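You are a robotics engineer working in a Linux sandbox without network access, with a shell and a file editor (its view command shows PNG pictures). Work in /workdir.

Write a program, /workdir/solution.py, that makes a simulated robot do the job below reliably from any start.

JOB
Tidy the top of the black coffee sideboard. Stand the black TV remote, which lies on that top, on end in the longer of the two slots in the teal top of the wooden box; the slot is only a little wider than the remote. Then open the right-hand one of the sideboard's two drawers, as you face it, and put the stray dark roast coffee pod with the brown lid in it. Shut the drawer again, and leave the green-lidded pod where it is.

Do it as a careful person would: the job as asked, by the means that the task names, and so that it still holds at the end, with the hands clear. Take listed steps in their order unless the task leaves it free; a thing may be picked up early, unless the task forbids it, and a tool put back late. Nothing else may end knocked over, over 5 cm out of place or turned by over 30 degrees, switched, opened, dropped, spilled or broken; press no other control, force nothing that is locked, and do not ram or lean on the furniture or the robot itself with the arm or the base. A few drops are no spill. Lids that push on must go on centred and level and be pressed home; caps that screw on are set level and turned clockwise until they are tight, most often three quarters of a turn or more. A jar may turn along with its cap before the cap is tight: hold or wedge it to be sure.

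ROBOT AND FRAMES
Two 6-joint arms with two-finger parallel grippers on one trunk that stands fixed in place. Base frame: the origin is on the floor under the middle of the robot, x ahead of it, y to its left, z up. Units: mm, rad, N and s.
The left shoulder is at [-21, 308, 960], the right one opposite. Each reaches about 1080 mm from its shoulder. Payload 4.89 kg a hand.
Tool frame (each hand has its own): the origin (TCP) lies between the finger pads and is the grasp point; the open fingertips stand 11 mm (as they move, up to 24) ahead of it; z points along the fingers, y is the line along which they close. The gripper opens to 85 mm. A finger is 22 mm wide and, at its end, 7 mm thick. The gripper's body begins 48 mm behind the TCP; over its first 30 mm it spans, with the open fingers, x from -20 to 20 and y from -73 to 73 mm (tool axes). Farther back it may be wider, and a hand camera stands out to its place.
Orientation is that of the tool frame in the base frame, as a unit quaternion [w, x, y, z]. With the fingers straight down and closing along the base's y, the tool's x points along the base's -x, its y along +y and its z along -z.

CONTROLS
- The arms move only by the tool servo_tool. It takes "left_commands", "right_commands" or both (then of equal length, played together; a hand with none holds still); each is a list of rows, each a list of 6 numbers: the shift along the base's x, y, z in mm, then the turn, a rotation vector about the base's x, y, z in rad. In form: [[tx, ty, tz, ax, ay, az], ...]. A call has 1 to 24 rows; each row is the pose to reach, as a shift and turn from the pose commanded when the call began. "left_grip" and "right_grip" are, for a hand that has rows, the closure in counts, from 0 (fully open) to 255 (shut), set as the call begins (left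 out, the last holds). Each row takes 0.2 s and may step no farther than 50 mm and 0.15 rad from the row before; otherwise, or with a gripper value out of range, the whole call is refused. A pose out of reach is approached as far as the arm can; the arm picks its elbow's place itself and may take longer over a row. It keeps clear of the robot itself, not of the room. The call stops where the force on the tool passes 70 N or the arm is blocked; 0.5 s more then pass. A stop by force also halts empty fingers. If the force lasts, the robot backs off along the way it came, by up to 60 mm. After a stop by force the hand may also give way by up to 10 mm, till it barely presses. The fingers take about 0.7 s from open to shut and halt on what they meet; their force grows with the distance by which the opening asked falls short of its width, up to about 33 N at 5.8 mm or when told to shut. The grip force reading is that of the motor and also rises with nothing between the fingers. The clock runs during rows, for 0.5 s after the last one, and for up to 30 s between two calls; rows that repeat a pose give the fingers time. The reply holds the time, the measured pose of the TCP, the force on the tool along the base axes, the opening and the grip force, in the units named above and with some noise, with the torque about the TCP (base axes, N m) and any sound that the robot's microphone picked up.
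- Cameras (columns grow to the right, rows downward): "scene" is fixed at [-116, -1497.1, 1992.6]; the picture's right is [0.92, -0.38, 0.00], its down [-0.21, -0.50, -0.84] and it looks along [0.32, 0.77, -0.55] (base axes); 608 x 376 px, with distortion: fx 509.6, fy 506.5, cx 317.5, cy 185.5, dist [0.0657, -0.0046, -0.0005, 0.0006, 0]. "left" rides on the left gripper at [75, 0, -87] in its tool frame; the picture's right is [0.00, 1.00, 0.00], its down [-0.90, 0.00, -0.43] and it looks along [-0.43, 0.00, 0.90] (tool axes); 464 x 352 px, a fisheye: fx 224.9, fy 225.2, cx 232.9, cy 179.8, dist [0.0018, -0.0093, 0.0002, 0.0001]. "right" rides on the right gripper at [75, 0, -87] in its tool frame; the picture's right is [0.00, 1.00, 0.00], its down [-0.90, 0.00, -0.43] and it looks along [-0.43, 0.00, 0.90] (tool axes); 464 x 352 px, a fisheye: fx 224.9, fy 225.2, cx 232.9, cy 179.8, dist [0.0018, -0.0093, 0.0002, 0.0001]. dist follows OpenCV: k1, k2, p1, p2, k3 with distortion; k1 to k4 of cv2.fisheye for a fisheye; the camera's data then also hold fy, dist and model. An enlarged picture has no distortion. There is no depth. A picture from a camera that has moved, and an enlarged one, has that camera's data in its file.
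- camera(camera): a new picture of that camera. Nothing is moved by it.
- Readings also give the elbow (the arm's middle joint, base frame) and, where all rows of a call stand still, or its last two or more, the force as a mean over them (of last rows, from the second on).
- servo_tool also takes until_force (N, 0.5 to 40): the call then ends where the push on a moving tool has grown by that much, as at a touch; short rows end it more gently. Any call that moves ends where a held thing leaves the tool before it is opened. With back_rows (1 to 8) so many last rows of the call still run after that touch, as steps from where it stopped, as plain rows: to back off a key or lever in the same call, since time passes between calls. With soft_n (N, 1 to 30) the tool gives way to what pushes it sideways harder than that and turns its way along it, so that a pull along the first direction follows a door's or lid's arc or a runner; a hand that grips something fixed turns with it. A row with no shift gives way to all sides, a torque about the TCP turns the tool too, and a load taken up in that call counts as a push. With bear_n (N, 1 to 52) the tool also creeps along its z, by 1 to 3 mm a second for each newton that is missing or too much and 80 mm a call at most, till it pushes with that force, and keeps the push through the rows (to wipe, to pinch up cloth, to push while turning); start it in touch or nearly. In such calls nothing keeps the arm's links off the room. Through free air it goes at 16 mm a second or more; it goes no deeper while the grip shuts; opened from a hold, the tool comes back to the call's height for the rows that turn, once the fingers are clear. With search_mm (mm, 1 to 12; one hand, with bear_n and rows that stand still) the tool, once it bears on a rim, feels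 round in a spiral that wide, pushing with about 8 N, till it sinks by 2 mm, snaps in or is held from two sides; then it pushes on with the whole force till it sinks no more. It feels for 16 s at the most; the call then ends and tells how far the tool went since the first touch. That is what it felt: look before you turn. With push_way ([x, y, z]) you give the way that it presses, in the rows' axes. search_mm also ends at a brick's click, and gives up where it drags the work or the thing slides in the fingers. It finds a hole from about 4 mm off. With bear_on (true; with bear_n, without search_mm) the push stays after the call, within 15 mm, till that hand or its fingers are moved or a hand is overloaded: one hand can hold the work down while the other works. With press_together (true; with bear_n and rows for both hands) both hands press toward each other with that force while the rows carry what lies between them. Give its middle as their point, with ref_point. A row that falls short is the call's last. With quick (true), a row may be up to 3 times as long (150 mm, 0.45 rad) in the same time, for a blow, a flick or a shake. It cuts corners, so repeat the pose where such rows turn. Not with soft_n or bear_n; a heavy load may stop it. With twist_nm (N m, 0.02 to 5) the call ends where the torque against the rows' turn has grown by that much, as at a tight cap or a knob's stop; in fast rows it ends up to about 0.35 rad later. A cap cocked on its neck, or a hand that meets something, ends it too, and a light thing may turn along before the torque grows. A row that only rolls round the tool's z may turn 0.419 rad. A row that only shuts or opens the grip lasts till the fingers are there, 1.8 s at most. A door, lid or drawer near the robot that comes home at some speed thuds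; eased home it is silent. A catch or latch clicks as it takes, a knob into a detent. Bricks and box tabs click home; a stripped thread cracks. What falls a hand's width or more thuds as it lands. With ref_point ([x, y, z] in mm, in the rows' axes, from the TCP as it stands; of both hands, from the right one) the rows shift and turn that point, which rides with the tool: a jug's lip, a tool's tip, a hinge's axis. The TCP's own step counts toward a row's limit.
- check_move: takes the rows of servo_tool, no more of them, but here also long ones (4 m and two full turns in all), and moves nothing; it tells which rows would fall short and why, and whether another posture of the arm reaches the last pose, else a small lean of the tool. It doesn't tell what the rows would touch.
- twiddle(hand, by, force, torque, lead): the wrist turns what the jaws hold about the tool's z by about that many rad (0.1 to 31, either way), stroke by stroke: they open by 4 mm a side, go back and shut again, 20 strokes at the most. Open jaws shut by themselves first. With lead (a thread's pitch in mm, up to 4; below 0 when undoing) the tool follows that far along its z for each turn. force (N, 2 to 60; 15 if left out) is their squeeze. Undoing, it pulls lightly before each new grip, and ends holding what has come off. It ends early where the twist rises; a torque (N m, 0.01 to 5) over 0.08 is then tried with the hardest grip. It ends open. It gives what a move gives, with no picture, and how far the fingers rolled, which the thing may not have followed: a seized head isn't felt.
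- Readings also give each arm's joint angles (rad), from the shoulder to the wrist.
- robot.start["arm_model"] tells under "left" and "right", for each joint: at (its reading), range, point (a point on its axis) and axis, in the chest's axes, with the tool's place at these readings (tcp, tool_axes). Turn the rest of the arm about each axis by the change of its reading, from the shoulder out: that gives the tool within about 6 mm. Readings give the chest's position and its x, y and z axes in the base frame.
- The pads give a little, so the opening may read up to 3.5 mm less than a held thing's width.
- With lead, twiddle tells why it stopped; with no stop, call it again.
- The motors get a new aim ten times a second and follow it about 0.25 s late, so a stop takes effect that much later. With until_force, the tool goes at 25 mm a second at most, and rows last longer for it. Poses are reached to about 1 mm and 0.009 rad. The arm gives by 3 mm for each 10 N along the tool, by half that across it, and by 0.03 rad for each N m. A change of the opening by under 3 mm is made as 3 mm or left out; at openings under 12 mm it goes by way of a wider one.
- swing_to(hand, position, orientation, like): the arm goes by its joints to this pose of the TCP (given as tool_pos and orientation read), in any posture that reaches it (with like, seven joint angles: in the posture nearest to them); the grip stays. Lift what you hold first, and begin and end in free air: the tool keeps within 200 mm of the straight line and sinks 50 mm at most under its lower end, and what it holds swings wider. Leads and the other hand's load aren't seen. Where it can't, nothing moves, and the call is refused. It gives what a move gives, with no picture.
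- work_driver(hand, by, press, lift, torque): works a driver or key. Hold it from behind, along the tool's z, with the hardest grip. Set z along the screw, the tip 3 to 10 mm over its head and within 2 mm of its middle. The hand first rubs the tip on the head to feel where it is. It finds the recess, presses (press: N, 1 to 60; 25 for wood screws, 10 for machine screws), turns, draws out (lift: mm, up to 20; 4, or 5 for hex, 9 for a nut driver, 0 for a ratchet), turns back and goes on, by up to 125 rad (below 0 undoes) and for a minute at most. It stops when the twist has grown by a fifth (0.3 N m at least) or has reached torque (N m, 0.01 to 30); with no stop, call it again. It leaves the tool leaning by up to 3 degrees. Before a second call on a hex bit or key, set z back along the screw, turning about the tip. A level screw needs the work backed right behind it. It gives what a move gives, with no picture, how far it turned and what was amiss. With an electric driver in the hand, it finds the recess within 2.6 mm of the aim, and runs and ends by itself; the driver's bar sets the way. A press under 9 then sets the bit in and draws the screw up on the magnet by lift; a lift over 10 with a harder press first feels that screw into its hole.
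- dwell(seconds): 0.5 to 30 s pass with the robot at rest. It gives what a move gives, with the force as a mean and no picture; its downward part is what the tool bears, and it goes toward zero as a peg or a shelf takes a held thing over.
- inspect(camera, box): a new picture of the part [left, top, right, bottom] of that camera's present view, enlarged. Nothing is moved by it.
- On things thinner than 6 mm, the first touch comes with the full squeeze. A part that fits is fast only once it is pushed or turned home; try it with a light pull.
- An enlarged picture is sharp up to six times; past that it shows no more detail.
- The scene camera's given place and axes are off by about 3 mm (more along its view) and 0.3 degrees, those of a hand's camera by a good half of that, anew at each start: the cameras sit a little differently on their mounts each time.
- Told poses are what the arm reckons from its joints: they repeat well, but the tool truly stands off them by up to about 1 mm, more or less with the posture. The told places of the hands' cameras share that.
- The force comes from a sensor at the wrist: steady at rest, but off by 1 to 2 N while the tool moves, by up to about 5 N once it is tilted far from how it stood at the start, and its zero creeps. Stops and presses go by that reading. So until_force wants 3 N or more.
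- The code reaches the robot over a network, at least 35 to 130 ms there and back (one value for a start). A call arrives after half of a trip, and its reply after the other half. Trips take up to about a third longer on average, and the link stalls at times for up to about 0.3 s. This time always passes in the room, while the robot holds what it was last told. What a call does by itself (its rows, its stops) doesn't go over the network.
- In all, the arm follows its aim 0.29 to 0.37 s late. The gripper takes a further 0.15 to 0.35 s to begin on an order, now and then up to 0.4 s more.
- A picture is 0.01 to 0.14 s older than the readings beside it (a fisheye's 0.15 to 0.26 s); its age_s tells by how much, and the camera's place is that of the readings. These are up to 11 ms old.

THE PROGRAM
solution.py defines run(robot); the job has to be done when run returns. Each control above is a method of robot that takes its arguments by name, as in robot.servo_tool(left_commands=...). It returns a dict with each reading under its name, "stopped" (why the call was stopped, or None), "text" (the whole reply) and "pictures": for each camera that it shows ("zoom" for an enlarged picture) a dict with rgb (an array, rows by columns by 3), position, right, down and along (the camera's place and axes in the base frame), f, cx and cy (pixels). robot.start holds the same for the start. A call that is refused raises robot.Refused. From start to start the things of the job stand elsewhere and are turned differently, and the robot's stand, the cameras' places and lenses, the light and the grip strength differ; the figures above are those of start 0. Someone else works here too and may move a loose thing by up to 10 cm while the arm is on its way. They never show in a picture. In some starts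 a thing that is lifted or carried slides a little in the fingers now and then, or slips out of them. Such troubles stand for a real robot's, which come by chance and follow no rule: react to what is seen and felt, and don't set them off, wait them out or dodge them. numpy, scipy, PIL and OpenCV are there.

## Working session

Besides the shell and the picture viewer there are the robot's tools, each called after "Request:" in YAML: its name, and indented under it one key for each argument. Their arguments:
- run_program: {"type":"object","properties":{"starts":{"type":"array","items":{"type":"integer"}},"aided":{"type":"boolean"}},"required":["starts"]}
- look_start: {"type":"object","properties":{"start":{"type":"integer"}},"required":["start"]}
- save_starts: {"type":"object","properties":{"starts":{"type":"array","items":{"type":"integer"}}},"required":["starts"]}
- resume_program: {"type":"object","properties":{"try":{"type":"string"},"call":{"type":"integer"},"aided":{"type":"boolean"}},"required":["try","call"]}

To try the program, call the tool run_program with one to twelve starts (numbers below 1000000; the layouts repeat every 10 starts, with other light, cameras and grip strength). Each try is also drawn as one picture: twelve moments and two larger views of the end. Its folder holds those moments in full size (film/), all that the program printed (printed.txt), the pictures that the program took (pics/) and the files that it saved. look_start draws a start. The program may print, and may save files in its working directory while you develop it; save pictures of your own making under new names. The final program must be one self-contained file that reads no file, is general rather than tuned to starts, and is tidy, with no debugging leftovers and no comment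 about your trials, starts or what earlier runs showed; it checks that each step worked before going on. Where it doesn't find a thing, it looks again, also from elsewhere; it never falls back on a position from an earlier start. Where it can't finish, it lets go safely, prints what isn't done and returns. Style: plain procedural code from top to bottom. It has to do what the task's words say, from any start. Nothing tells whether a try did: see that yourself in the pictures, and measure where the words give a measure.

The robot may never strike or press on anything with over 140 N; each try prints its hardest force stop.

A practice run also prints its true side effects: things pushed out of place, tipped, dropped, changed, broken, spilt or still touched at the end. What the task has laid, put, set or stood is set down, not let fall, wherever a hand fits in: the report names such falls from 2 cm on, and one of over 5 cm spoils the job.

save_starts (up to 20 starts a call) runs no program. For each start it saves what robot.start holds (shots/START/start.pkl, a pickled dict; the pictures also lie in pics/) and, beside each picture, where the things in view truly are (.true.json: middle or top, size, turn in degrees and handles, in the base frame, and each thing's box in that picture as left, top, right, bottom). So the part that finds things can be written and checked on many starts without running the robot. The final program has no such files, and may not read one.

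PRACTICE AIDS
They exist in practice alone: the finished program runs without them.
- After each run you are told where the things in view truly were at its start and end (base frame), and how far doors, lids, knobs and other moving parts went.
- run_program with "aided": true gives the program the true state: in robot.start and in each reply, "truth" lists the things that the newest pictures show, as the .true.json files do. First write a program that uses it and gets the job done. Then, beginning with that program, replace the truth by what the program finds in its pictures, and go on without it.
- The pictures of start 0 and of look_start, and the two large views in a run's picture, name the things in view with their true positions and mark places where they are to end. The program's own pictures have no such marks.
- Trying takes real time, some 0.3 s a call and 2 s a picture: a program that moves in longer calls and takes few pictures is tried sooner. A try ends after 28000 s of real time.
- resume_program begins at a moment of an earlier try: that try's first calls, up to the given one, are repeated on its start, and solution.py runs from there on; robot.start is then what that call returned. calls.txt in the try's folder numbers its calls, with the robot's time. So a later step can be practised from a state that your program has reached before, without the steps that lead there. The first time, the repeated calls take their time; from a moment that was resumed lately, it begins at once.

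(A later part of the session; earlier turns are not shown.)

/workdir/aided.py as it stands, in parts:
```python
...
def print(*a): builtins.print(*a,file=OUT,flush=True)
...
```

Request:
run_program:
  starts: [40,41,42,43,44,45,46,47,48,49]
  aided: false

```text
start 40: the program ran to its end; ended at 169 s after 107 calls; force stops 0; side effects: none; picture: runs/022_start40/film.png
truly, at the start (base frame, mm): tv remote middle [861.0, -319.0, 928.0], turned -23.0 degrees; coffee pod drawer middle [645.0, -120.0, 802.0], slid to 0.0 (shut 0.0, open 288.0); dark roast coffee pod middle [534.0, -159.0, 941.0], turned -82.0 degrees; brew button middle [588.0, 15.0, 1114.0], slid to -0.0 (shut 0.0, open 2.0); cup size dial middle [575.0, -72.0, 1137.0], turned to 0.0 degrees (shut 0.0, open 100.0); brewer lid middle [683.0, -30.0, 1200.0], turned to -0.0 degrees (shut 0.0, open 80.0); shape sorter middle [630.0, -310.0, 958.0], turned 90.0 degrees; pod coffee brewer middle [710.0, 32.0, 1050.0], turned -90.0 degrees; brewer water tank middle [765.0, 115.0, 1042.0], turned -90.0 degrees; frother button middle [570.0, 310.0, 941.0], slid to -0.0 (shut 0.0, open 2.0); milk frother base middle [630.0, 310.0, 943.0], turned -90.0 degrees
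truly, at the end (base frame, mm): tv remote middle [627.0, -261.0, 1012.0], turned 90.0 degrees; coffee pod drawer middle [645.0, -120.0, 802.0], slid to -0.0 (shut 0.0, open 288.0); dark roast coffee pod middle [577.0, -86.0, 792.0], turned -12.0 degrees; volume down button middle [618.0, -261.0, 1027.0], slid to -0.0 (shut 0.0, open 2.0); cup size dial middle [575.0, -72.0, 1137.0], turned to 0.0 degrees (shut 0.0, open 100.0); volume up button middle [618.0, -261.0, 997.0], slid to -0.0 (shut 0.0, open 2.0); brew button middle [588.0, 15.0, 1114.0], slid to -0.0 (shut 0.0, open 2.0); shape sorter middle [630.0, -310.0, 958.0], turned 90.0 degrees; frother button middle [570.0, 310.0, 941.0], slid to -0.0 (shut 0.0, open 2.0); brewer lid middle [683.0, -30.0, 1200.0], turned to -0.0 degrees (shut 0.0, open 80.0); milk frother base middle [630.0, 310.0, 943.0], turned -90.0 degrees; brewer water tank middle [765.0, 115.0, 1042.0], turned -90.0 degrees; decaf coffee pod middle [570.0, 470.0, 941.0], turned -90.0 degrees; pod coffee brewer middle [710.0, 32.0, 1050.0], turned -90.0 degrees
truly, parts that move: coffee pod drawer slides from 0 (shut) to 288 (open) mm: 0 at the start, 0 to 199.6 on the way, -0 at the end; brew button slides from 0 (shut) to 2 (open) mm: -0 at the start, -0 to -0 on the way, -0 at the end; cup size dial turns from 0 (shut) to 100 (open) degrees: 0 at the start, 0 to 0 on the way, 0 at the end; brewer lid turns from 0 (shut) to 80 (open) degrees: -0 at the start, -0 to -0 on the way, -0 at the end; frother button slides from 0 (shut) to 2 (open) mm: -0 at the start, -0 to -0 on the way, -0 at the end; volume down button slides from 0 (shut) to 2 (open) mm: -0 at the start, -0 to -0 on the way, -0 at the end; volume up button slides from 0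 (shut) to 2 (open) mm: -0 at the start, -0 to -0 on the way, -0 at the end; remote power button slides from 0 (shut) to 2 (open) mm: -0 at the start, -0 to -0 on the way, -0 at the end

start 41: the program ran to its end; ended at 166 s after 107 calls; force stops 0; side effects: none; picture: runs/022_start41/film.png
truly, at the start (base frame, mm): tv remote middle [820.0, -315.0, 928.0], turned -132.0 degrees; long sorter hole top [630.0, -261.0, 926.0], turned 90.0 degrees; coffee pod drawer middle [645.0, -120.0, 802.0], slid to 0.0 (shut 0.0, open 288.0); dark roast coffee pod middle [550.0, -157.0, 941.0], turned 59.0 degrees; brew button middle [588.0, 15.0, 1114.0], slid to -0.0 (shut 0.0, open 2.0); cup size dial middle [575.0, -72.0, 1137.0], turned to 0.0 degrees (shut 0.0, open 100.0); shape sorter middle [630.0, -310.0, 958.0], turned 90.0 degrees; brewer lid middle [683.0, -30.0, 1200.0], turned to -0.0 degrees (shut 0.0, open 80.0); volume down button middle [809.0, -305.0, 938.0], slid to -0.0 (shut 0.0, open 2.0); volume up button middle [831.0, -325.0, 938.0], slid to -0.0 (shut 0.0, open 2.0); remote power button middle [861.0, -352.0, 938.0], slid to -0.0 (shut 0.0, open 2.0); pod coffee brewer middle [710.0, 32.0, 1050.0], turned -90.0 degrees; brewer water tank middle [765.0, 115.0, 1042.0], turned -90.0 degrees; frother button middle [570.0, 310.0, 941.0], slid to -0.0 (shut 0.0, open 2.0)
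truly, at the end (base frame, mm): tv remote middle [632.0, -261.0, 1012.0], turned -90.0 degrees; long sorter hole top [630.0, -261.0, 926.0], turned 90.0 degrees; coffee pod drawer middle [645.0, -120.0, 802.0], slid to 0.0 (shut 0.0, open 288.0); dark roast coffee pod middle [573.0, -87.0, 792.0], turned 119.0 degrees; remote power button middle [622.0, -261.0, 1067.0], slid to -0.0 (shut 0.0, open 2.0); volume up button middle [622.0, -261.0, 1027.0], slid to -0.0 (shut 0.0, open 2.0); cup size dial middle [575.0, -72.0, 1137.0], turned to 0.0 degrees (shut 0.0, open 100.0); brew button middle [588.0, 15.0, 1114.0], slid to -0.0 (shut 0.0, open 2.0); volume down button middle [622.0, -261.0, 997.0], slid to -0.0 (shut 0.0, open 2.0); shape sorter middle [630.0, -310.0, 958.0], turned 90.0 degrees; frother button middle [570.0, 310.0, 941.0], slid to -0.0 (shut 0.0, open 2.0); brewer lid middle [683.0, -30.0, 1200.0], turned to -0.0 degrees (shut 0.0, open 80.0); milk frother base middle [630.0, 310.0, 943.0], turned -90.0 degrees; brewer water tank middle [765.0, 115.0, 1042.0], turned -90.0 degrees; decaf coffee pod middle [570.0, 470.0, 941.0], turned -90.0 degrees; pod coffee brewer middle [710.0, 32.0, 1050.0], turned -90.0 degrees
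truly, parts that move: coffee pod drawer slides from 0 (shut) to 288 (open) mm: 0 at the start, 0 to 201.2 on the way, 0 at the end; brew button slides from 0 (shut) to 2 (open) mm: -0 at the start, -0 to -0 on the way, -0 at the end; cup size dial turns from 0 (shut) to 100 (open) degrees: 0 at the start, 0 to 0 on the way, 0 at the end; brewer lid turns from 0 (shut) to 80 (open) degrees: -0 at the start, -0 to -0 on the way, -0 at the end; volume down button slides from 0 (shut) to 2 (open) mm: -0 at the start, -0 to -0 on the way, -0 at the end; volume up button slides from 0 (shut) to 2 (open) mm: -0 at the start, -0 to -0 on the way, -0 at the end; remote power button slides from 0 (shut) to 2 (open) mm: -0 at the start, -0 to -0 on the way, -0 at the end; frother button slides from 0 (shut) to 2 (open) mm: -0 at the start, -0 to -0 on the way, -0 at the end

start 42: the program ran to its end; ended at 245 s after 167 calls; force stops 0; side effects: none; picture: runs/022_start42/film.png
truly, at the start (base frame, mm): tv remote middle [848.0, -202.0, 928.0], turned 109.0 degrees; coffee pod drawer middle [645.0, -120.0, 802.0], slid to 0.0 (shut 0.0, open 288.0); dark roast coffee pod middle [547.0, -162.0, 941.0], turned 154.0 degrees; brew button middle [588.0, 15.0, 1114.0], slid to -0.0 (shut 0.0, open 2.0); cup size dial middle [575.0, -72.0, 1137.0], turned to 0.0 degrees (shut 0.0, open 100.0); brewer lid middle [683.0, -30.0, 1200.0], turned to -0.0 degrees (shut 0.0, open 80.0); pod coffee brewer middle [710.0, 32.0, 1050.0], turned -90.0 degrees; shape sorter middle [630.0, -310.0, 958.0], turned 90.0 degrees; brewer water tank middle [765.0, 115.0, 1042.0], turned -90.0 degrees; frother button middle [570.0, 310.0, 941.0], slid to -0.0 (shut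 0.0, open 2.0); milk frother base middle [630.0, 310.0, 943.0], turned -90.0 degrees; remote power button middle [796.0, -220.0, 938.0], slid to -0.0 (shut 0.0, open 2.0)
truly, at the end (base frame, mm): tv remote middle [628.0, -262.0, 1012.0], turned -90.0 degrees; coffee pod drawer middle [645.0, -120.0, 802.0], slid to 0.0 (shut 0.0, open 288.0); dark roast coffee pod middle [577.0, -87.0, 792.0], turned -145.0 degrees; remote power button middle [618.0, -262.0, 1067.0], slid to -0.0 (shut 0.0, open 2.0); volume up button middle [618.0, -262.0, 1027.0], slid to -0.0 (shut 0.0, open 2.0); cup size dial middle [575.0, -72.0, 1137.0], turned to 0.0 degrees (shut 0.0, open 100.0); brew button middle [588.0, 15.0, 1114.0], slid to -0.0 (shut 0.0, open 2.0); volume down button middle [618.0, -262.0, 997.0], slid to -0.0 (shut 0.0, open 2.0); shape sorter middle [630.0, -310.0, 958.0], turned 90.0 degrees; frother button middle [570.0, 310.0, 941.0], slid to -0.0 (shut 0.0, open 2.0); brewer lid middle [683.0, -30.0, 1200.0], turned to -0.0 degrees (shut 0.0, open 80.0); milk frother base middle [630.0, 310.0, 943.0], turned -90.0 degrees; brewer water tank middle [765.0, 115.0, 1042.0], turned -90.0 degrees; decaf coffee pod middle [570.0, 470.0, 941.0], turned -90.0 degrees; pod coffee brewer middle [710.0, 32.0, 1050.0], turned -90.0 degrees
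truly, parts that move: coffee pod drawer slides from 0 (shut) to 288 (open) mm: 0 at the start, 0 to 200.2 on the way, 0 at the end; brew button slides from 0 (shut) to 2 (open) mm: -0 at the start, -0 to -0 on the way, -0 at the end; cup size dial turns from 0 (shut) to 100 (open) degrees: 0 at the start, 0 to 0 on the way, 0 at the end; brewer lid turns from 0 (shut) to 80 (open) degrees: -0 at the start, -0 to -0 on the way, -0 at the end; frother button slides from 0 (shut) to 2 (open) mm: -0 at the start, -0 to -0 on the way, -0 at the end; remote power button slides from 0 (shut) to 2 (open) mm: -0 at the start, -0 to -0 on the way, -0 at the end; volume up button slides from 0 (shut) to 2 (open) mm: -0 at the start, -0 to -0 on the way, -0 at the end; volume down button slides from 0 (shut) to 2 (open) mm: -0 at the start, -0 to -0 on the way, -0 at the end

start 43: the program ran to its end; ended at 169 s after 107 calls; force stops 0; side effects: none; picture: runs/022_start43/film.png
truly, at the start (base frame, mm): tv remote middle [831.0, -317.0, 928.0], turned -176.0 degrees; coffee pod drawer middle [645.0, -120.0, 802.0], slid to 0.0 (shut 0.0, open 288.0); dark roast coffee pod middle [550.0, -200.0, 941.0], turned -90.0 degrees; cup size dial middle [575.0, -72.0, 1137.0], turned to 0.0 degrees (shut 0.0, open 100.0); brew button middle [588.0, 15.0, 1114.0], slid to -0.0 (shut 0.0, open 2.0); brewer lid middle [683.0, -30.0, 1200.0], turned to -0.0 degrees (shut 0.0, open 80.0); shape sorter middle [630.0, -310.0, 958.0], turned 90.0 degrees; pod coffee brewer middle [710.0, 32.0, 1050.0], turned -90.0 degrees; brewer water tank middle [765.0, 115.0, 1042.0], turned -90.0 degrees; frother button middle [570.0, 310.0, 941.0], slid to -0.0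 (shut 0.0, open 2.0)
truly, at the end (base frame, mm): tv remote middle [631.0, -263.0, 1012.0], turned -90.0 degrees; coffee pod drawer middle [645.0, -120.0, 802.0], slid to -0.0 (shut 0.0, open 288.0); dark roast coffee pod middle [574.0, -88.0, 792.0], turned -30.0 degrees; remote power button middle [621.0, -263.0, 1067.0], slid to -0.0 (shut 0.0, open 2.0); volume up button middle [621.0, -263.0, 1027.0], slid to -0.0 (shut 0.0, open 2.0); cup size dial middle [575.0, -72.0, 1137.0], turned to 0.0 degrees (shut 0.0, open 100.0); brew button middle [588.0, 15.0, 1114.0], slid to -0.0 (shut 0.0, open 2.0); volume down button middle [621.0, -263.0, 997.0], slid to -0.0 (shut 0.0, open 2.0); shape sorter middle [630.0, -310.0, 958.0], turned 90.0 degrees; frother button middle [570.0, 310.0, 941.0], slid to -0.0 (shut 0.0, open 2.0); brewer lid middle [683.0, -30.0, 1200.0], turned to -0.0 degrees (shut 0.0, open 80.0); milk frother base middle [630.0, 310.0, 943.0], turned -90.0 degrees; brewer water tank middle [765.0, 115.0, 1042.0], turned -90.0 degrees; decaf coffee pod middle [570.0, 470.0, 941.0], turned -90.0 degrees; pod coffee brewer middle [710.0, 32.0, 1050.0], turned -90.0 degrees
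truly, parts that move: coffee pod drawer slides from 0 (shut) to 288 (open) mm: 0 at the start, 0 to 201.3 on the way, -0 at the end; cup size dial turns from 0 (shut) to 100 (open) degrees: 0 at the start, 0 to 0 on the way, 0 at the end; brew button slides from 0 (shut) to 2 (open) mm: -0 at the start, -0 to -0 on the way, -0 at the end; brewer lid turns from 0 (shut) to 80 (open) degrees: -0 at the start, -0 to -0 on the way, -0 at the end; frother button slides from 0 (shut) to 2 (open) mm: -0 at the start, -0 to -0 on the way, -0 at the end; volume down button slides from 0 (shut) to 2 (open) mm: -0 at the start, -0 to -0 on the way, -0 at the end; volume up button slides from 0 (shut) to 2 (open) mm: -0 at the start, -0 to -0 on the way, -0 at the end; remote power button slides from 0 (shut) to 2 (open) mm: -0 at the start, -0 to -0 on the way, -0 at the end

start 44: the program ran to its end; ended at 174 s after 108 calls; force stops 0; side effects: none; picture: runs/022_start44/film.png
truly, at the start (base frame, mm): tv remote middle [804.0, -231.0, 928.0], turned 133.0 degrees; coffee pod drawer middle [645.0, -120.0, 802.0], slid to 0.0 (shut 0.0, open 288.0); dark roast coffee pod middle [565.0, -161.0, 941.0], turned 59.0 degrees; brew button middle [588.0, 15.0, 1114.0], slid to -0.0 (shut 0.0, open 2.0); cup size dial middle [575.0, -72.0, 1137.0], turned to 0.0 degrees (shut 0.0, open 100.0); brewer lid middle [683.0, -30.0, 1200.0], turned to -0.0 degrees (shut 0.0, open 80.0); shape sorter middle [630.0, -310.0, 958.0], turned 90.0 degrees; pod coffee brewer middle [710.0, 32.0, 1050.0], turned -90.0 degrees; brewer water tank middle [765.0, 115.0, 1042.0], turned -90.0 degrees; frother button middle [570.0, 310.0, 941.0], slid to -0.0 (shut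 0.0, open 2.0)
truly, at the end (base frame, mm): tv remote middle [631.0, -261.0, 1012.0], turned -90.0 degrees; coffee pod drawer middle [645.0, -120.0, 802.0], slid to 0.0 (shut 0.0, open 288.0); dark roast coffee pod middle [567.0, -84.0, 792.0], turned 144.0 degrees; remote power button middle [622.0, -261.0, 1067.0], slid to -0.0 (shut 0.0, open 2.0); volume up button middle [622.0, -261.0, 1027.0], slid to -0.0 (shut 0.0, open 2.0); cup size dial middle [575.0, -72.0, 1137.0], turned to 0.0 degrees (shut 0.0, open 100.0); brew button middle [588.0, 15.0, 1114.0], slid to -0.0 (shut 0.0, open 2.0); volume down button middle [622.0, -261.0, 997.0], slid to -0.0 (shut 0.0, open 2.0); shape sorter middle [630.0, -310.0, 958.0], turned 90.0 degrees; frother button middle [570.0, 310.0, 941.0], slid to -0.0 (shut 0.0, open 2.0); brewer lid middle [683.0, -30.0, 1200.0], turned to -0.0 degrees (shut 0.0, open 80.0); milk frother base middle [630.0, 310.0, 943.0], turned -90.0 degrees; brewer water tank middle [765.0, 115.0, 1042.0], turned -90.0 degrees; decaf coffee pod middle [570.0, 470.0, 941.0], turned -90.0 degrees; pod coffee brewer middle [710.0, 32.0, 1050.0], turned -90.0 degrees
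truly, parts that move: coffee pod drawer slides from 0 (shut) to 288 (open) mm: 0 at the start, 0 to 200.8 on the way, 0 at the end; brew button slides from 0 (shut) to 2 (open) mm: -0 at the start, -0 to -0 on the way, -0 at the end; cup size dial turns from 0 (shut) to 100 (open) degrees: 0 at the start, 0 to 0 on the way, 0 at the end; brewer lid turns from 0 (shut) to 80 (open) degrees: -0 at the start, -0 to -0 on the way, -0 at the end; frother button slides from 0 (shut) to 2 (open) mm: -0 at the start, -0 to -0 on the way, -0 at the end; remote power button slides from 0 (shut) to 2 (open) mm: -0 at the start, -0 to -0 on the way, -0 at the end; volume up button slides from 0 (shut) to 2 (open) mm: -0 at the start, -0 to -0 on the way, -0 at the end; volume down button slides from 0 (shut) to 2 (open) mm: -0 at the start, -0 to -0 on the way, -0 at the end

start 45: the program ran to its end; ended at 170 s after 108 calls; force stops 0; side effects: none; picture: runs/022_start45/film.png
truly, at the start (base frame, mm): tv remote middle [799.0, -231.0, 928.0], turned 54.0 degrees; long sorter hole top [630.0, -261.0, 926.0], turned 90.0 degrees; coffee pod drawer middle [645.0, -120.0, 802.0], slid to 0.0 (shut 0.0, open 288.0); dark roast coffee pod middle [550.0, -200.0, 941.0], turned -90.0 degrees; cup size dial middle [575.0, -72.0, 1137.0], turned to 0.0 degrees (shut 0.0, open 100.0); brew button middle [588.0, 15.0, 1114.0], slid to -0.0 (shut 0.0, open 2.0); shape sorter middle [630.0, -310.0, 958.0], turned 90.0 degrees; brewer lid middle [683.0, -30.0, 1200.0], turned to -0.0 degrees (shut 0.0, open 80.0); pod coffee brewer middle [710.0, 32.0, 1050.0], turned -90.0 degrees; volume down button middle [811.0, -240.0, 938.0], slid to -0.0 (shut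 0.0, open 2.0); brewer water tank middle [765.0, 115.0, 1042.0], turned -90.0 degrees; frother button middle [570.0, 310.0, 941.0], slid to -0.0 (shut 0.0, open 2.0)
truly, at the end (base frame, mm): tv remote middle [626.0, -262.0, 1012.0], turned -89.0 degrees; long sorter hole top [630.0, -261.0, 926.0], turned 90.0 degrees; coffee pod drawer middle [645.0, -120.0, 802.0], slid to -0.0 (shut 0.0, open 288.0); dark roast coffee pod middle [574.0, -89.0, 792.0], turned -79.0 degrees; remote power button middle [617.0, -262.0, 1067.0], slid to -0.0 (shut 0.0, open 2.0); volume up button middle [617.0, -262.0, 1027.0], slid to -0.0 (shut 0.0, open 2.0); cup size dial middle [575.0, -72.0, 1137.0], turned to 0.0 degrees (shut 0.0, open 100.0); volume down button middle [617.0, -262.0, 997.0], slid to -0.0 (shut 0.0, open 2.0); brew button middle [588.0, 15.0, 1114.0], slid to -0.0 (shut 0.0, open 2.0); shape sorter middle [630.0, -310.0, 958.0], turned 90.0 degrees; frother button middle [570.0, 310.0, 941.0], slid to -0.0 (shut 0.0, open 2.0); brewer lid middle [683.0, -30.0, 1200.0], turned to -0.0 degrees (shut 0.0, open 80.0); milk frother base middle [630.0, 310.0, 943.0], turned -90.0 degrees; brewer water tank middle [765.0, 115.0, 1042.0], turned -90.0 degrees; decaf coffee pod middle [570.0, 470.0, 941.0], turned -90.0 degrees; pod coffee brewer middle [710.0, 32.0, 1050.0], turned -90.0 degrees
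truly, parts that move: coffee pod drawer slides from 0 (shut) to 288 (open) mm: 0 at the start, 0 to 199.3 on the way, -0 at the end; cup size dial turns from 0 (shut) to 100 (open) degrees: 0 at the start, 0 to 0 on the way, 0 at the end; brew button slides from 0 (shut) to 2 (open) mm: -0 at the start, -0 to -0 on the way, -0 at the end; brewer lid turns from 0 (shut) to 80 (open) degrees: -0 at the start, -0 to -0 on the way, -0 at the end; volume down button slides from 0 (shut) to 2 (open) mm: -0 at the start, -0 to -0 on the way, -0 at the end; frother button slides from 0 (shut) to 2 (open) mm: -0 at the start, -0 to -0 on the way, -0 at the end; remote power button slides from 0 (shut) to 2 (open) mm: -0 at the start, -0 to -0 on the way, -0 at the end; volume up button slides from 0 (shut) to 2 (open) mm: -0 at the start, -0 to -0 on the way, -0 at the end

start 46: the program ran to its end; ended at 253 s after 170 calls; force stops 0; side effects: none; picture: runs/022_start46/film.png
truly, at the start (base frame, mm): tv remote middle [823.0, -243.0, 928.0], turned -70.0 degrees; coffee pod drawer middle [645.0, -120.0, 802.0], slid to 0.0 (shut 0.0, open 288.0); dark roast coffee pod middle [572.0, -165.0, 941.0], turned -117.0 degrees; brew button middle [588.0, 15.0, 1114.0], slid to -0.0 (shut 0.0, open 2.0); cup size dial middle [575.0, -72.0, 1137.0], turned to 0.0 degrees (shut 0.0, open 100.0); brewer lid middle [683.0, -30.0, 1200.0], turned to -0.0 degrees (shut 0.0, open 80.0); shape sorter middle [630.0, -310.0, 958.0], turned 90.0 degrees; pod coffee brewer middle [710.0, 32.0, 1050.0], turned -90.0 degrees; brewer water tank middle [765.0, 115.0, 1042.0], turned -90.0 degrees; frother button middle [570.0, 310.0, 941.0], slid to -0.0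 (shut 0.0, open 2.0); milk frother base middle [630.0, 310.0, 943.0], turned -90.0 degrees
truly, at the end (base frame, mm): tv remote middle [631.0, -261.0, 1012.0], turned -89.0 degrees; coffee pod drawer middle [645.0, -120.0, 802.0], slid to -0.0 (shut 0.0, open 288.0); dark roast coffee pod middle [575.0, -86.0, 792.0], turned -43.0 degrees; remote power button middle [622.0, -262.0, 1067.0], slid to -0.0 (shut 0.0, open 2.0); volume up button middle [622.0, -262.0, 1027.0], slid to -0.0 (shut 0.0, open 2.0); cup size dial middle [575.0, -72.0, 1137.0], turned to 0.0 degrees (shut 0.0, open 100.0); brew button middle [588.0, 15.0, 1114.0], slid to -0.0 (shut 0.0, open 2.0); volume down button middle [622.0, -262.0, 997.0], slid to -0.0 (shut 0.0, open 2.0); shape sorter middle [630.0, -310.0, 958.0], turned 90.0 degrees; frother button middle [570.0, 310.0, 941.0], slid to -0.0 (shut 0.0, open 2.0); brewer lid middle [683.0, -30.0, 1200.0], turned to -0.0 degrees (shut 0.0, open 80.0); milk frother base middle [630.0, 310.0, 943.0], turned -90.0 degrees; brewer water tank middle [765.0, 115.0, 1042.0], turned -90.0 degrees; decaf coffee pod middle [570.0, 470.0, 941.0], turned -90.0 degrees; pod coffee brewer middle [710.0, 32.0, 1050.0], turned -90.0 degrees
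truly, parts that move: coffee pod drawer slides from 0 (shut) to 288 (open) mm: 0 at the start, 0 to 198.1 on the way, -0 at the end; brew button slides from 0 (shut) to 2 (open) mm: -0 at the start, -0 to -0 on the way, -0 at the end; cup size dial turns from 0 (shut) to 100 (open) degrees: 0 at the start, 0 to 0 on the way, 0 at the end; brewer lid turns from 0 (shut) to 80 (open) degrees: -0 at the start, -0 to -0 on the way, -0 at the end; frother button slides from 0 (shut) to 2 (open) mm: -0 at the start, -0 to -0 on the way, -0 at the end; volume down button slides from 0 (shut) to 2 (open) mm: -0 at the start, -0 to -0 on the way, -0 at the end; volume up button slides from 0 (shut) to 2 (open) mm: -0 at the start, -0 to -0 on the way, -0 at the end; remote power button slides from 0 (shut) to 2 (open) mm: -0 at the start, -0 to -0 on the way, -0 at the end

start 47: the program ran to its end; ended at 169 s after 107 calls; force stops 0; side effects: none; picture: runs/022_start47/film.png
truly, at the start (base frame, mm): tv remote middle [808.0, -303.0, 928.0], turned 27.0 degrees; coffee pod drawer middle [645.0, -120.0, 802.0], slid to 0.0 (shut 0.0, open 288.0); dark roast coffee pod middle [526.0, -173.0, 941.0], turned -89.0 degrees; brew button middle [588.0, 15.0, 1114.0], slid to -0.0 (shut 0.0, open 2.0); cup size dial middle [575.0, -72.0, 1137.0], turned to 0.0 degrees (shut 0.0, open 100.0); brewer lid middle [683.0, -30.0, 1200.0], turned to -0.0 degrees (shut 0.0, open 80.0); pod coffee brewer middle [710.0, 32.0, 1050.0], turned -90.0 degrees; shape sorter middle [630.0, -310.0, 958.0], turned 90.0 degrees; brewer water tank middle [765.0, 115.0, 1042.0], turned -90.0 degrees; frother button middle [570.0, 310.0, 941.0], slid to -0.0 (shut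 0.0, open 2.0); milk frother base middle [630.0, 310.0, 943.0], turned -90.0 degrees; volume down button middle [815.0, -316.0, 938.0], slid to -0.0 (shut 0.0, open 2.0)
truly, at the end (base frame, mm): tv remote middle [631.0, -261.0, 1012.0], turned -90.0 degrees; coffee pod drawer middle [645.0, -120.0, 802.0], slid to -0.0 (shut 0.0, open 288.0); dark roast coffee pod middle [574.0, -154.0, 792.0], turned -99.0 degrees; remote power button middle [622.0, -261.0, 1067.0], slid to -0.0 (shut 0.0, open 2.0); volume up button middle [622.0, -261.0, 1027.0], slid to -0.0 (shut 0.0, open 2.0); cup size dial middle [575.0, -72.0, 1137.0], turned to 0.0 degrees (shut 0.0, open 100.0); brew button middle [588.0, 15.0, 1114.0], slid to -0.0 (shut 0.0, open 2.0); volume down button middle [622.0, -261.0, 997.0], slid to -0.0 (shut 0.0, open 2.0); shape sorter middle [630.0, -310.0, 958.0], turned 90.0 degrees; frother button middle [570.0, 310.0, 941.0], slid to -0.0 (shut 0.0, open 2.0); brewer lid middle [683.0, -30.0, 1200.0], turned to -0.0 degrees (shut 0.0, open 80.0); milk frother base middle [630.0, 310.0, 943.0], turned -90.0 degrees; brewer water tank middle [765.0, 115.0, 1042.0], turned -90.0 degrees; decaf coffee pod middle [570.0, 470.0, 941.0], turned -90.0 degrees; pod coffee brewer middle [710.0, 32.0, 1050.0], turned -90.0 degrees
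truly, parts that move: coffee pod drawer slides from 0 (shut) to 288 (open) mm: 0 at the start, 0 to 199.6 on the way, -0 at the end; brew button slides from 0 (shut) to 2 (open) mm: -0 at the start, -0 to -0 on the way, -0 at the end; cup size dial turns from 0 (shut) to 100 (open) degrees: 0 at the start, 0 to 0 on the way, 0 at the end; brewer lid turns from 0 (shut) to 80 (open) degrees: -0 at the start, -0 to -0 on the way, -0 at the end; frother button slides from 0 (shut) to 2 (open) mm: -0 at the start, -0 to -0 on the way, -0 at the end; volume down button slides from 0 (shut) to 2 (open) mm: -0 at the start, -0 to -0 on the way, -0 at the end; remote power button slides from 0 (shut) to 2 (open) mm: -0 at the start, -0 to -0 on the way, -0 at the end; volume up button slides from 0 (shut) to 2 (open) mm: -0 at the start, -0 to -0 on the way, -0 at the end

start 48: the program ran to its end; ended at 181 s after 108 calls; force stops 0; side effects: none; picture: runs/022_start48/film.png
truly, at the start (base frame, mm): tv remote middle [845.0, -256.0, 928.0], turned 60.0 degrees; long sorter hole top [630.0, -261.0, 926.0], turned 90.0 degrees; coffee pod drawer middle [645.0, -120.0, 802.0], slid to 0.0 (shut 0.0, open 288.0); dark roast coffee pod middle [579.0, -150.0, 941.0], turned 95.0 degrees; brew button middle [588.0, 15.0, 1114.0], slid to -0.0 (shut 0.0, open 2.0); cup size dial middle [575.0, -72.0, 1137.0], turned to 0.0 degrees (shut 0.0, open 100.0); brewer lid middle [683.0, -30.0, 1200.0], turned to -0.0 degrees (shut 0.0, open 80.0); shape sorter middle [630.0, -310.0, 958.0], turned 90.0 degrees; pod coffee brewer middle [710.0, 32.0, 1050.0], turned -90.0 degrees; brewer water tank middle [765.0, 115.0, 1042.0], turned -90.0 degrees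; frother button middle [570.0, 310.0, 941.0], slid to -0.0 (shut 0.0, open 2.0)
truly, at the end (base frame, mm): tv remote middle [627.0, -262.0, 1012.0], turned -91.0 degrees; long sorter hole top [630.0, -261.0, 926.0], turned 90.0 degrees; coffee pod drawer middle [645.0, -120.0, 802.0], slid to -0.0 (shut 0.0, open 288.0); remote power button middle [618.0, -262.0, 1067.0], slid to -0.0 (shut 0.0, open 2.0); volume up button middle [618.0, -262.0, 1027.0], slid to -0.0 (shut 0.0, open 2.0); cup size dial middle [575.0, -72.0, 1137.0], turned to 0.0 degrees (shut 0.0, open 100.0); volume down button middle [618.0, -262.0, 997.0], slid to -0.0 (shut 0.0, open 2.0); brew button middle [588.0, 15.0, 1114.0], slid to -0.0 (shut 0.0, open 2.0); shape sorter middle [630.0, -310.0, 958.0], turned 90.0 degrees; frother button middle [570.0, 310.0, 941.0], slid to -0.0 (shut 0.0, open 2.0); brewer lid middle [683.0, -30.0, 1200.0], turned to -0.0 degrees (shut 0.0, open 80.0); milk frother base middle [630.0, 310.0, 943.0], turned -90.0 degrees; brewer water tank middle [765.0, 115.0, 1042.0], turned -90.0 degrees; decaf coffee pod middle [570.0, 470.0, 941.0], turned -90.0 degrees; pod coffee brewer middle [710.0, 32.0, 1050.0], turned -90.0 degrees
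truly, parts that move: coffee pod drawer slides from 0 (shut) to 288 (open) mm: 0 at the start, 0 to 199 on the way, -0 at the end; brew button slides from 0 (shut) to 2 (open) mm: -0 at the start, -0 to -0 on the way, -0 at the end; cup size dial turns from 0 (shut) to 100 (open) degrees: 0 at the start, 0 to 0 on the way, 0 at the end; brewer lid turns from 0 (shut) to 80 (open) degrees: -0 at the start, -0 to -0 on the way, -0 at the end; frother button slides from 0 (shut) to 2 (open) mm: -0 at the start, -0 to -0 on the way, -0 at the end; remote power button slides from 0 (shut) to 2 (open) mm: -0 at the start, -0 to -0 on the way, -0 at the end; volume up button slides from 0 (shut) to 2 (open) mm: -0 at the start, -0 to -0 on the way, -0 at the end; volume down button slides from 0 (shut) to 2 (open) mm: -0 at the start, -0 to -0 on the way, -0 at the end

start 49: the program ran to its end; ended at 174 s after 107 calls; force stops 0; side effects: none; picture: runs/022_start49/film.png
truly, at the start (base frame, mm): tv remote middle [824.0, -239.0, 928.0], turned -12.0 degrees; coffee pod drawer middle [645.0, -120.0, 802.0], slid to 0.0 (shut 0.0, open 288.0); dark roast coffee pod middle [535.0, -159.0, 941.0], turned 43.0 degrees; brew button middle [588.0, 15.0, 1114.0], slid to -0.0 (shut 0.0, open 2.0); cup size dial middle [575.0, -72.0, 1137.0], turned to 0.0 degrees (shut 0.0, open 100.0); brewer lid middle [683.0, -30.0, 1200.0], turned to -0.0 degrees (shut 0.0, open 80.0); pod coffee brewer middle [710.0, 32.0, 1050.0], turned -90.0 degrees; shape sorter middle [630.0, -310.0, 958.0], turned 90.0 degrees; brewer water tank middle [765.0, 115.0, 1042.0], turned -90.0 degrees; frother button middle [570.0, 310.0, 941.0], slid to -0.0 (shut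 0.0, open 2.0); milk frother base middle [630.0, 310.0, 943.0], turned -90.0 degrees
truly, at the end (base frame, mm): tv remote middle [629.0, -263.0, 1012.0], turned -90.0 degrees; coffee pod drawer middle [645.0, -120.0, 802.0], slid to -0.0 (shut 0.0, open 288.0); dark roast coffee pod middle [569.0, -90.0, 792.0], turned 97.0 degrees; remote power button middle [619.0, -263.0, 1067.0], slid to -0.0 (shut 0.0, open 2.0); volume up button middle [619.0, -263.0, 1027.0], slid to -0.0 (shut 0.0, open 2.0); cup size dial middle [575.0, -72.0, 1137.0], turned to 0.0 degrees (shut 0.0, open 100.0); brew button middle [588.0, 15.0, 1114.0], slid to -0.0 (shut 0.0, open 2.0); volume down button middle [619.0, -263.0, 997.0], slid to -0.0 (shut 0.0, open 2.0); shape sorter middle [630.0, -310.0, 958.0], turned 90.0 degrees; frother button middle [570.0, 310.0, 941.0], slid to -0.0 (shut 0.0, open 2.0); brewer lid middle [683.0, -30.0, 1200.0], turned to -0.0 degrees (shut 0.0, open 80.0); milk frother base middle [630.0, 310.0, 943.0], turned -90.0 degrees; brewer water tank middle [765.0, 115.0, 1042.0], turned -90.0 degrees; decaf coffee pod middle [570.0, 470.0, 941.0], turned -90.0 degrees; pod coffee brewer middle [710.0, 32.0, 1050.0], turned -90.0 degrees
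truly, parts that move: coffee pod drawer slides from 0 (shut) to 288 (open) mm: 0 at the start, 0 to 202.5 on the way, -0 at the end; brew button slides from 0 (shut) to 2 (open) mm: -0 at the start, -0 to -0 on the way, -0 at the end; cup size dial turns from 0 (shut) to 100 (open) degrees: 0 at the start, 0 to 0 on the way, 0 at the end; brewer lid turns from 0 (shut) to 80 (open) degrees: -0 at the start, -0 to -0 on the way, -0 at the end; frother button slides from 0 (shut) to 2 (open) mm: -0 at the start, -0 to -0 on the way, -0 at the end; volume down button slides from 0 (shut) to 2 (open) mm: -0 at the start, -0 to -0 on the way, -0 at the end; volume up button slides from 0 (shut) to 2 (open) mm: -0 at the start, -0 to -0 on the way, -0 at the end; remote power button slides from 0 (shut) to 2 (open) mm: -0 at the start, -0 to -0 on the way, -0 at the end
```

```bash
cd /workdir; cmp final.py solution.py && echo same; ls runs/022_start48 runs/022_start48/film; ls runs/022_start48/pics | grep -c png; ls runs/022_start48/pics | grep png | tail -8; for s in 40 41 42 43 44 45 46 47 48 49; do echo -n "$s printed: "; wc -c < runs/022_start$s/printed.txt; done; for s in 42 46 48; do echo "== $s"; awk '{printf "%s:%s ", $1, substr($4,1,1)} NF>4{printf "[%s] ", $0}' runs/022_start$s/calls.txt | cut -c1-600; echo; done
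```

```text
same
runs/022_start48:
calls.txt
film
film.png
pics
printed.txt
solution.py

runs/022_start48/film:
00_0s.png
01_11s.png
02_29s.png
03_40s.png
04_63s.png
05_74s.png
06_92s.png
07_105s.png
08_123s.png
09_143s.png
10_171s.png
11_181s.png
27
085_right.png
088_right.png
092_right.png
096_right.png
100_right.png
115_right.png
120_right.png
132_right.png
40 printed: 0
41 printed: 0
42 printed: 0
43 printed: 0
44 printed: 0
45 printed: 0
46 printed: 0
47 printed: 0
48 printed: 0
49 printed: 0
== 42
1:s 2:s 3:d 4:c 5:s 6:d 7:c 8:s 9:s 10:d 11:c 12:s 13:d 14:c 15:s 16:d 17:c 18:s 19:d 20:c 21:s 22:d 23:c 24:s 25:s 26:d 27:c 28:s 29:d 30:c 31:s 32:s 33:d 34:c 35:s 36:d 37:s 38:s 39:s 40:d 41:c 42:s 43:d 44:c 45:s 46:d 47:c 48:s 49:d 50:c 51:s 52:d 53:c 54:s 55:s 56:d 57:c 58:s 59:d 60:c 61:s 62:s 63:d 64:c 65:s 66:d 67:s 68:s 69:s 70:d 71:c 72:s 73:d 74:c 75:s 76:d 77:c 78:s 79:d 80:c 81:s 82:d 83:c 84:s 85:s 86:d 87:c 88:s 89:d 90:c 91:s 92:s 93:d 94:c 95:s 96:d 97:c 98:s 99:d 100:c 101:s 102:s 103:s 104:s 105:s 106:s 107:s 108:d 109:c 110:s 111:d 112:c 113:s 114:d 115:c 116:s 117:s 118:d 

== 46
1:s 2:s 3:d 4:c 5:s 6:d 7:c 8:s 9:s 10:d 11:c 12:s 13:d 14:c 15:s 16:d 17:c 18:s 19:d 20:c 21:s 22:d 23:c 24:s 25:s 26:d 27:c 28:s 29:d 30:c 31:s 32:s 33:d 34:c 35:s 36:d 37:c 38:s 39:d 40:s 41:s 42:s 43:d 44:c 45:s 46:d 47:c 48:s 49:d 50:c 51:s 52:d 53:c 54:s 55:d 56:c 57:s 58:s 59:d 60:c 61:s 62:d 63:c 64:s 65:s 66:d 67:c 68:s 69:d 70:s 71:s 72:s 73:d 74:c 75:s 76:d 77:c 78:s 79:d 80:c 81:s 82:d 83:c 84:s 85:d 86:c 87:s 88:s 89:d 90:c 91:s 92:d 93:c 94:s 95:s 96:d 97:c 98:s 99:d 100:c 101:s 102:d 103:c 104:s 105:s 106:s 107:s 108:s 109:s 110:s 111:d 112:c 113:s 114:d 115:c 116:s 117:d 118:c 

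== 48
1:s 2:s 3:d 4:c 5:s 6:d 7:c 8:s 9:s 10:d 11:c 12:s 13:d 14:c 15:s 16:d 17:c 18:s 19:d 20:c 21:s 22:d 23:c 24:s 25:s 26:d 27:c 28:s 29:d 30:c 31:s 32:s 33:d 34:c 35:s 36:s 37:d 38:c 39:s 40:d 41:c 42:s 43:s 44:s 45:s 46:s 47:s 48:s 49:d 50:c 51:s 52:d 53:c 54:s 55:d 56:c 57:s 58:s 59:d 60:c 61:s 62:s 63:s 64:s 65:s 66:s 67:d 68:c 69:s 70:d 71:c 72:s 73:d 74:c 75:s 76:s 77:d 78:c 79:s 80:d 81:c 82:s 83:s 84:s 85:s 86:s 87:s 88:s 89:s 90:s 91:s 92:d 93:c 94:s 95:s 96:d 97:c 98:s 99:s 100:s 101:s 102:s 103:s 104:s 105:s 106:d 107:c 108:s 
```

View /workdir/runs/022_start48/film.png

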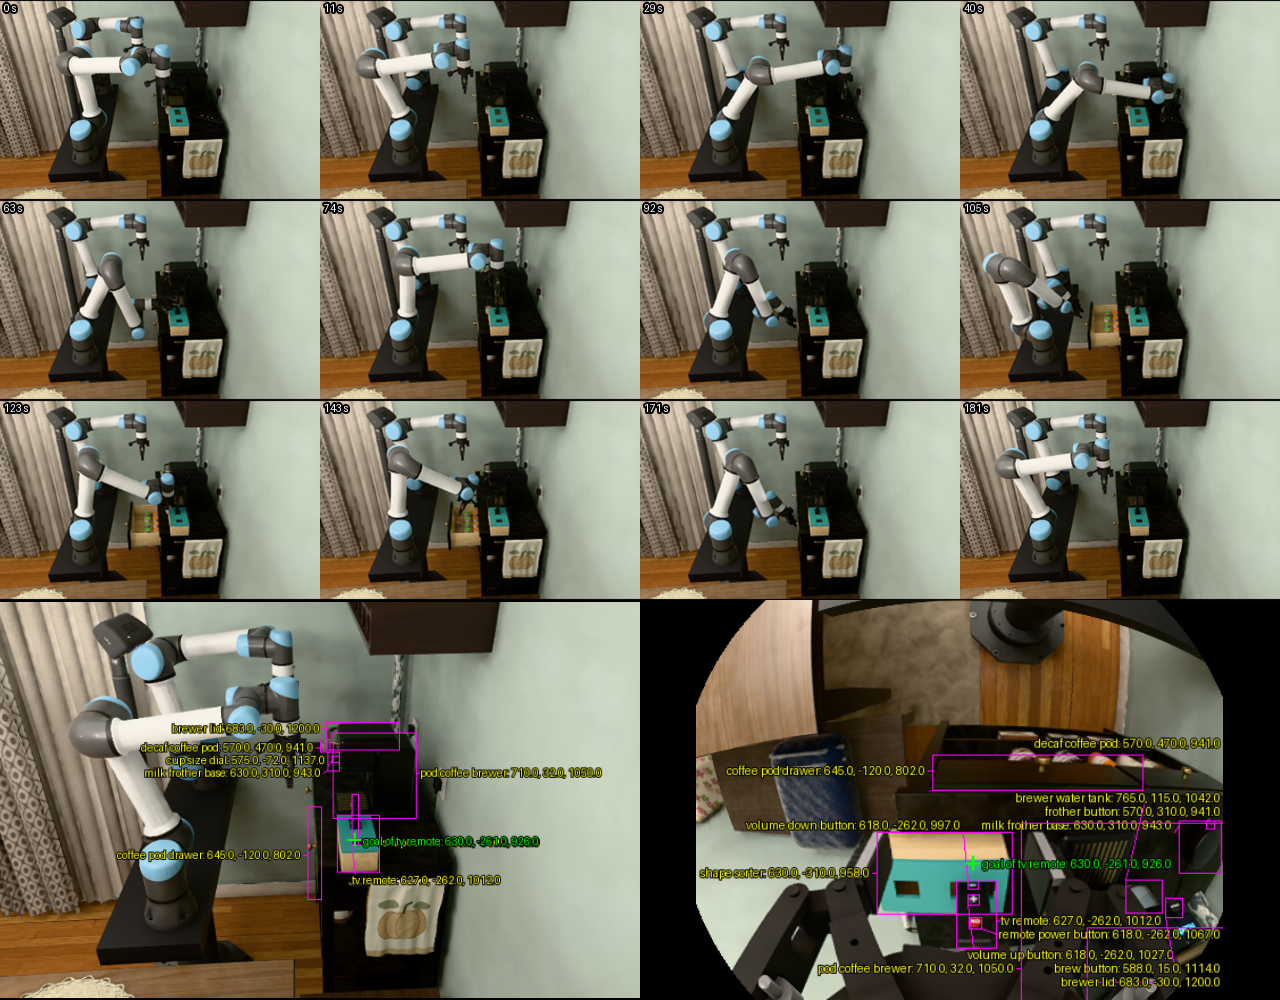

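```bash
cd /workdir && python3 - <<'E'
import cv2, glob, numpy as np
def sheet(files, cols, out, scale):
    ims=[]
    for f in files:
        im=cv2.resize(cv2.imread(f),None,fx=scale,fy=scale,interpolation=cv2.INTER_AREA)
        im=(255*(im/255.)**0.75).astype(np.uint8)
        cv2.putText(im,f.split('/')[1][-2:]+':'+f.split('/')[-1][:3],(3,14),0,0.5,(0,255,255),1)
        ims.append(im)
    while len(ims)%cols: ims.append(0*ims[0])
    cv2.imwrite(out,np.vstack([np.hstack(ims[i:i+cols]) for i in range(0,len(ims),cols)]))
P=lambda s: sorted(glob.glob(f'runs/022_start{s}/pics/*_right.png'))
sheet([P(48)[-7],P(48)[-3],P(48)[-2]],3,'pics/check48.png',0.9)
print([f[-13:-10] for f in P(42)]); print([f[-13:-10] for f in P(46)])
a=P(42); b=P(46)
sheet(a[9:13]+a[15:16]+a[18:21]+a[27:29]+b[9:14]+b[18:21]+b[28:30],5,'pics/check4246.png',0.55)
E
```

```text
['000', '004', '008', '013', '016', '020', '023', '027', '032', '035', '040', '050', '053', '057', '060', '064', '069', '072', '077', '086', '090', '093', '097', '100', '105', '109', '113', '117', '121', '132', '135', '138', '143', '152', '156', '159', '164', '167', '181', '185', '197']
['000', '004', '008', '013', '016', '020', '023', '027', '032', '035', '040', '044', '053', '056', '060', '063', '067', '072', '075', '080', '090', '093', '096', '100', '103', '108', '111', '116', '119', '123', '134', '137', '140', '145', '154', '157', '161', '165', '169', '183', '188', '200']
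```

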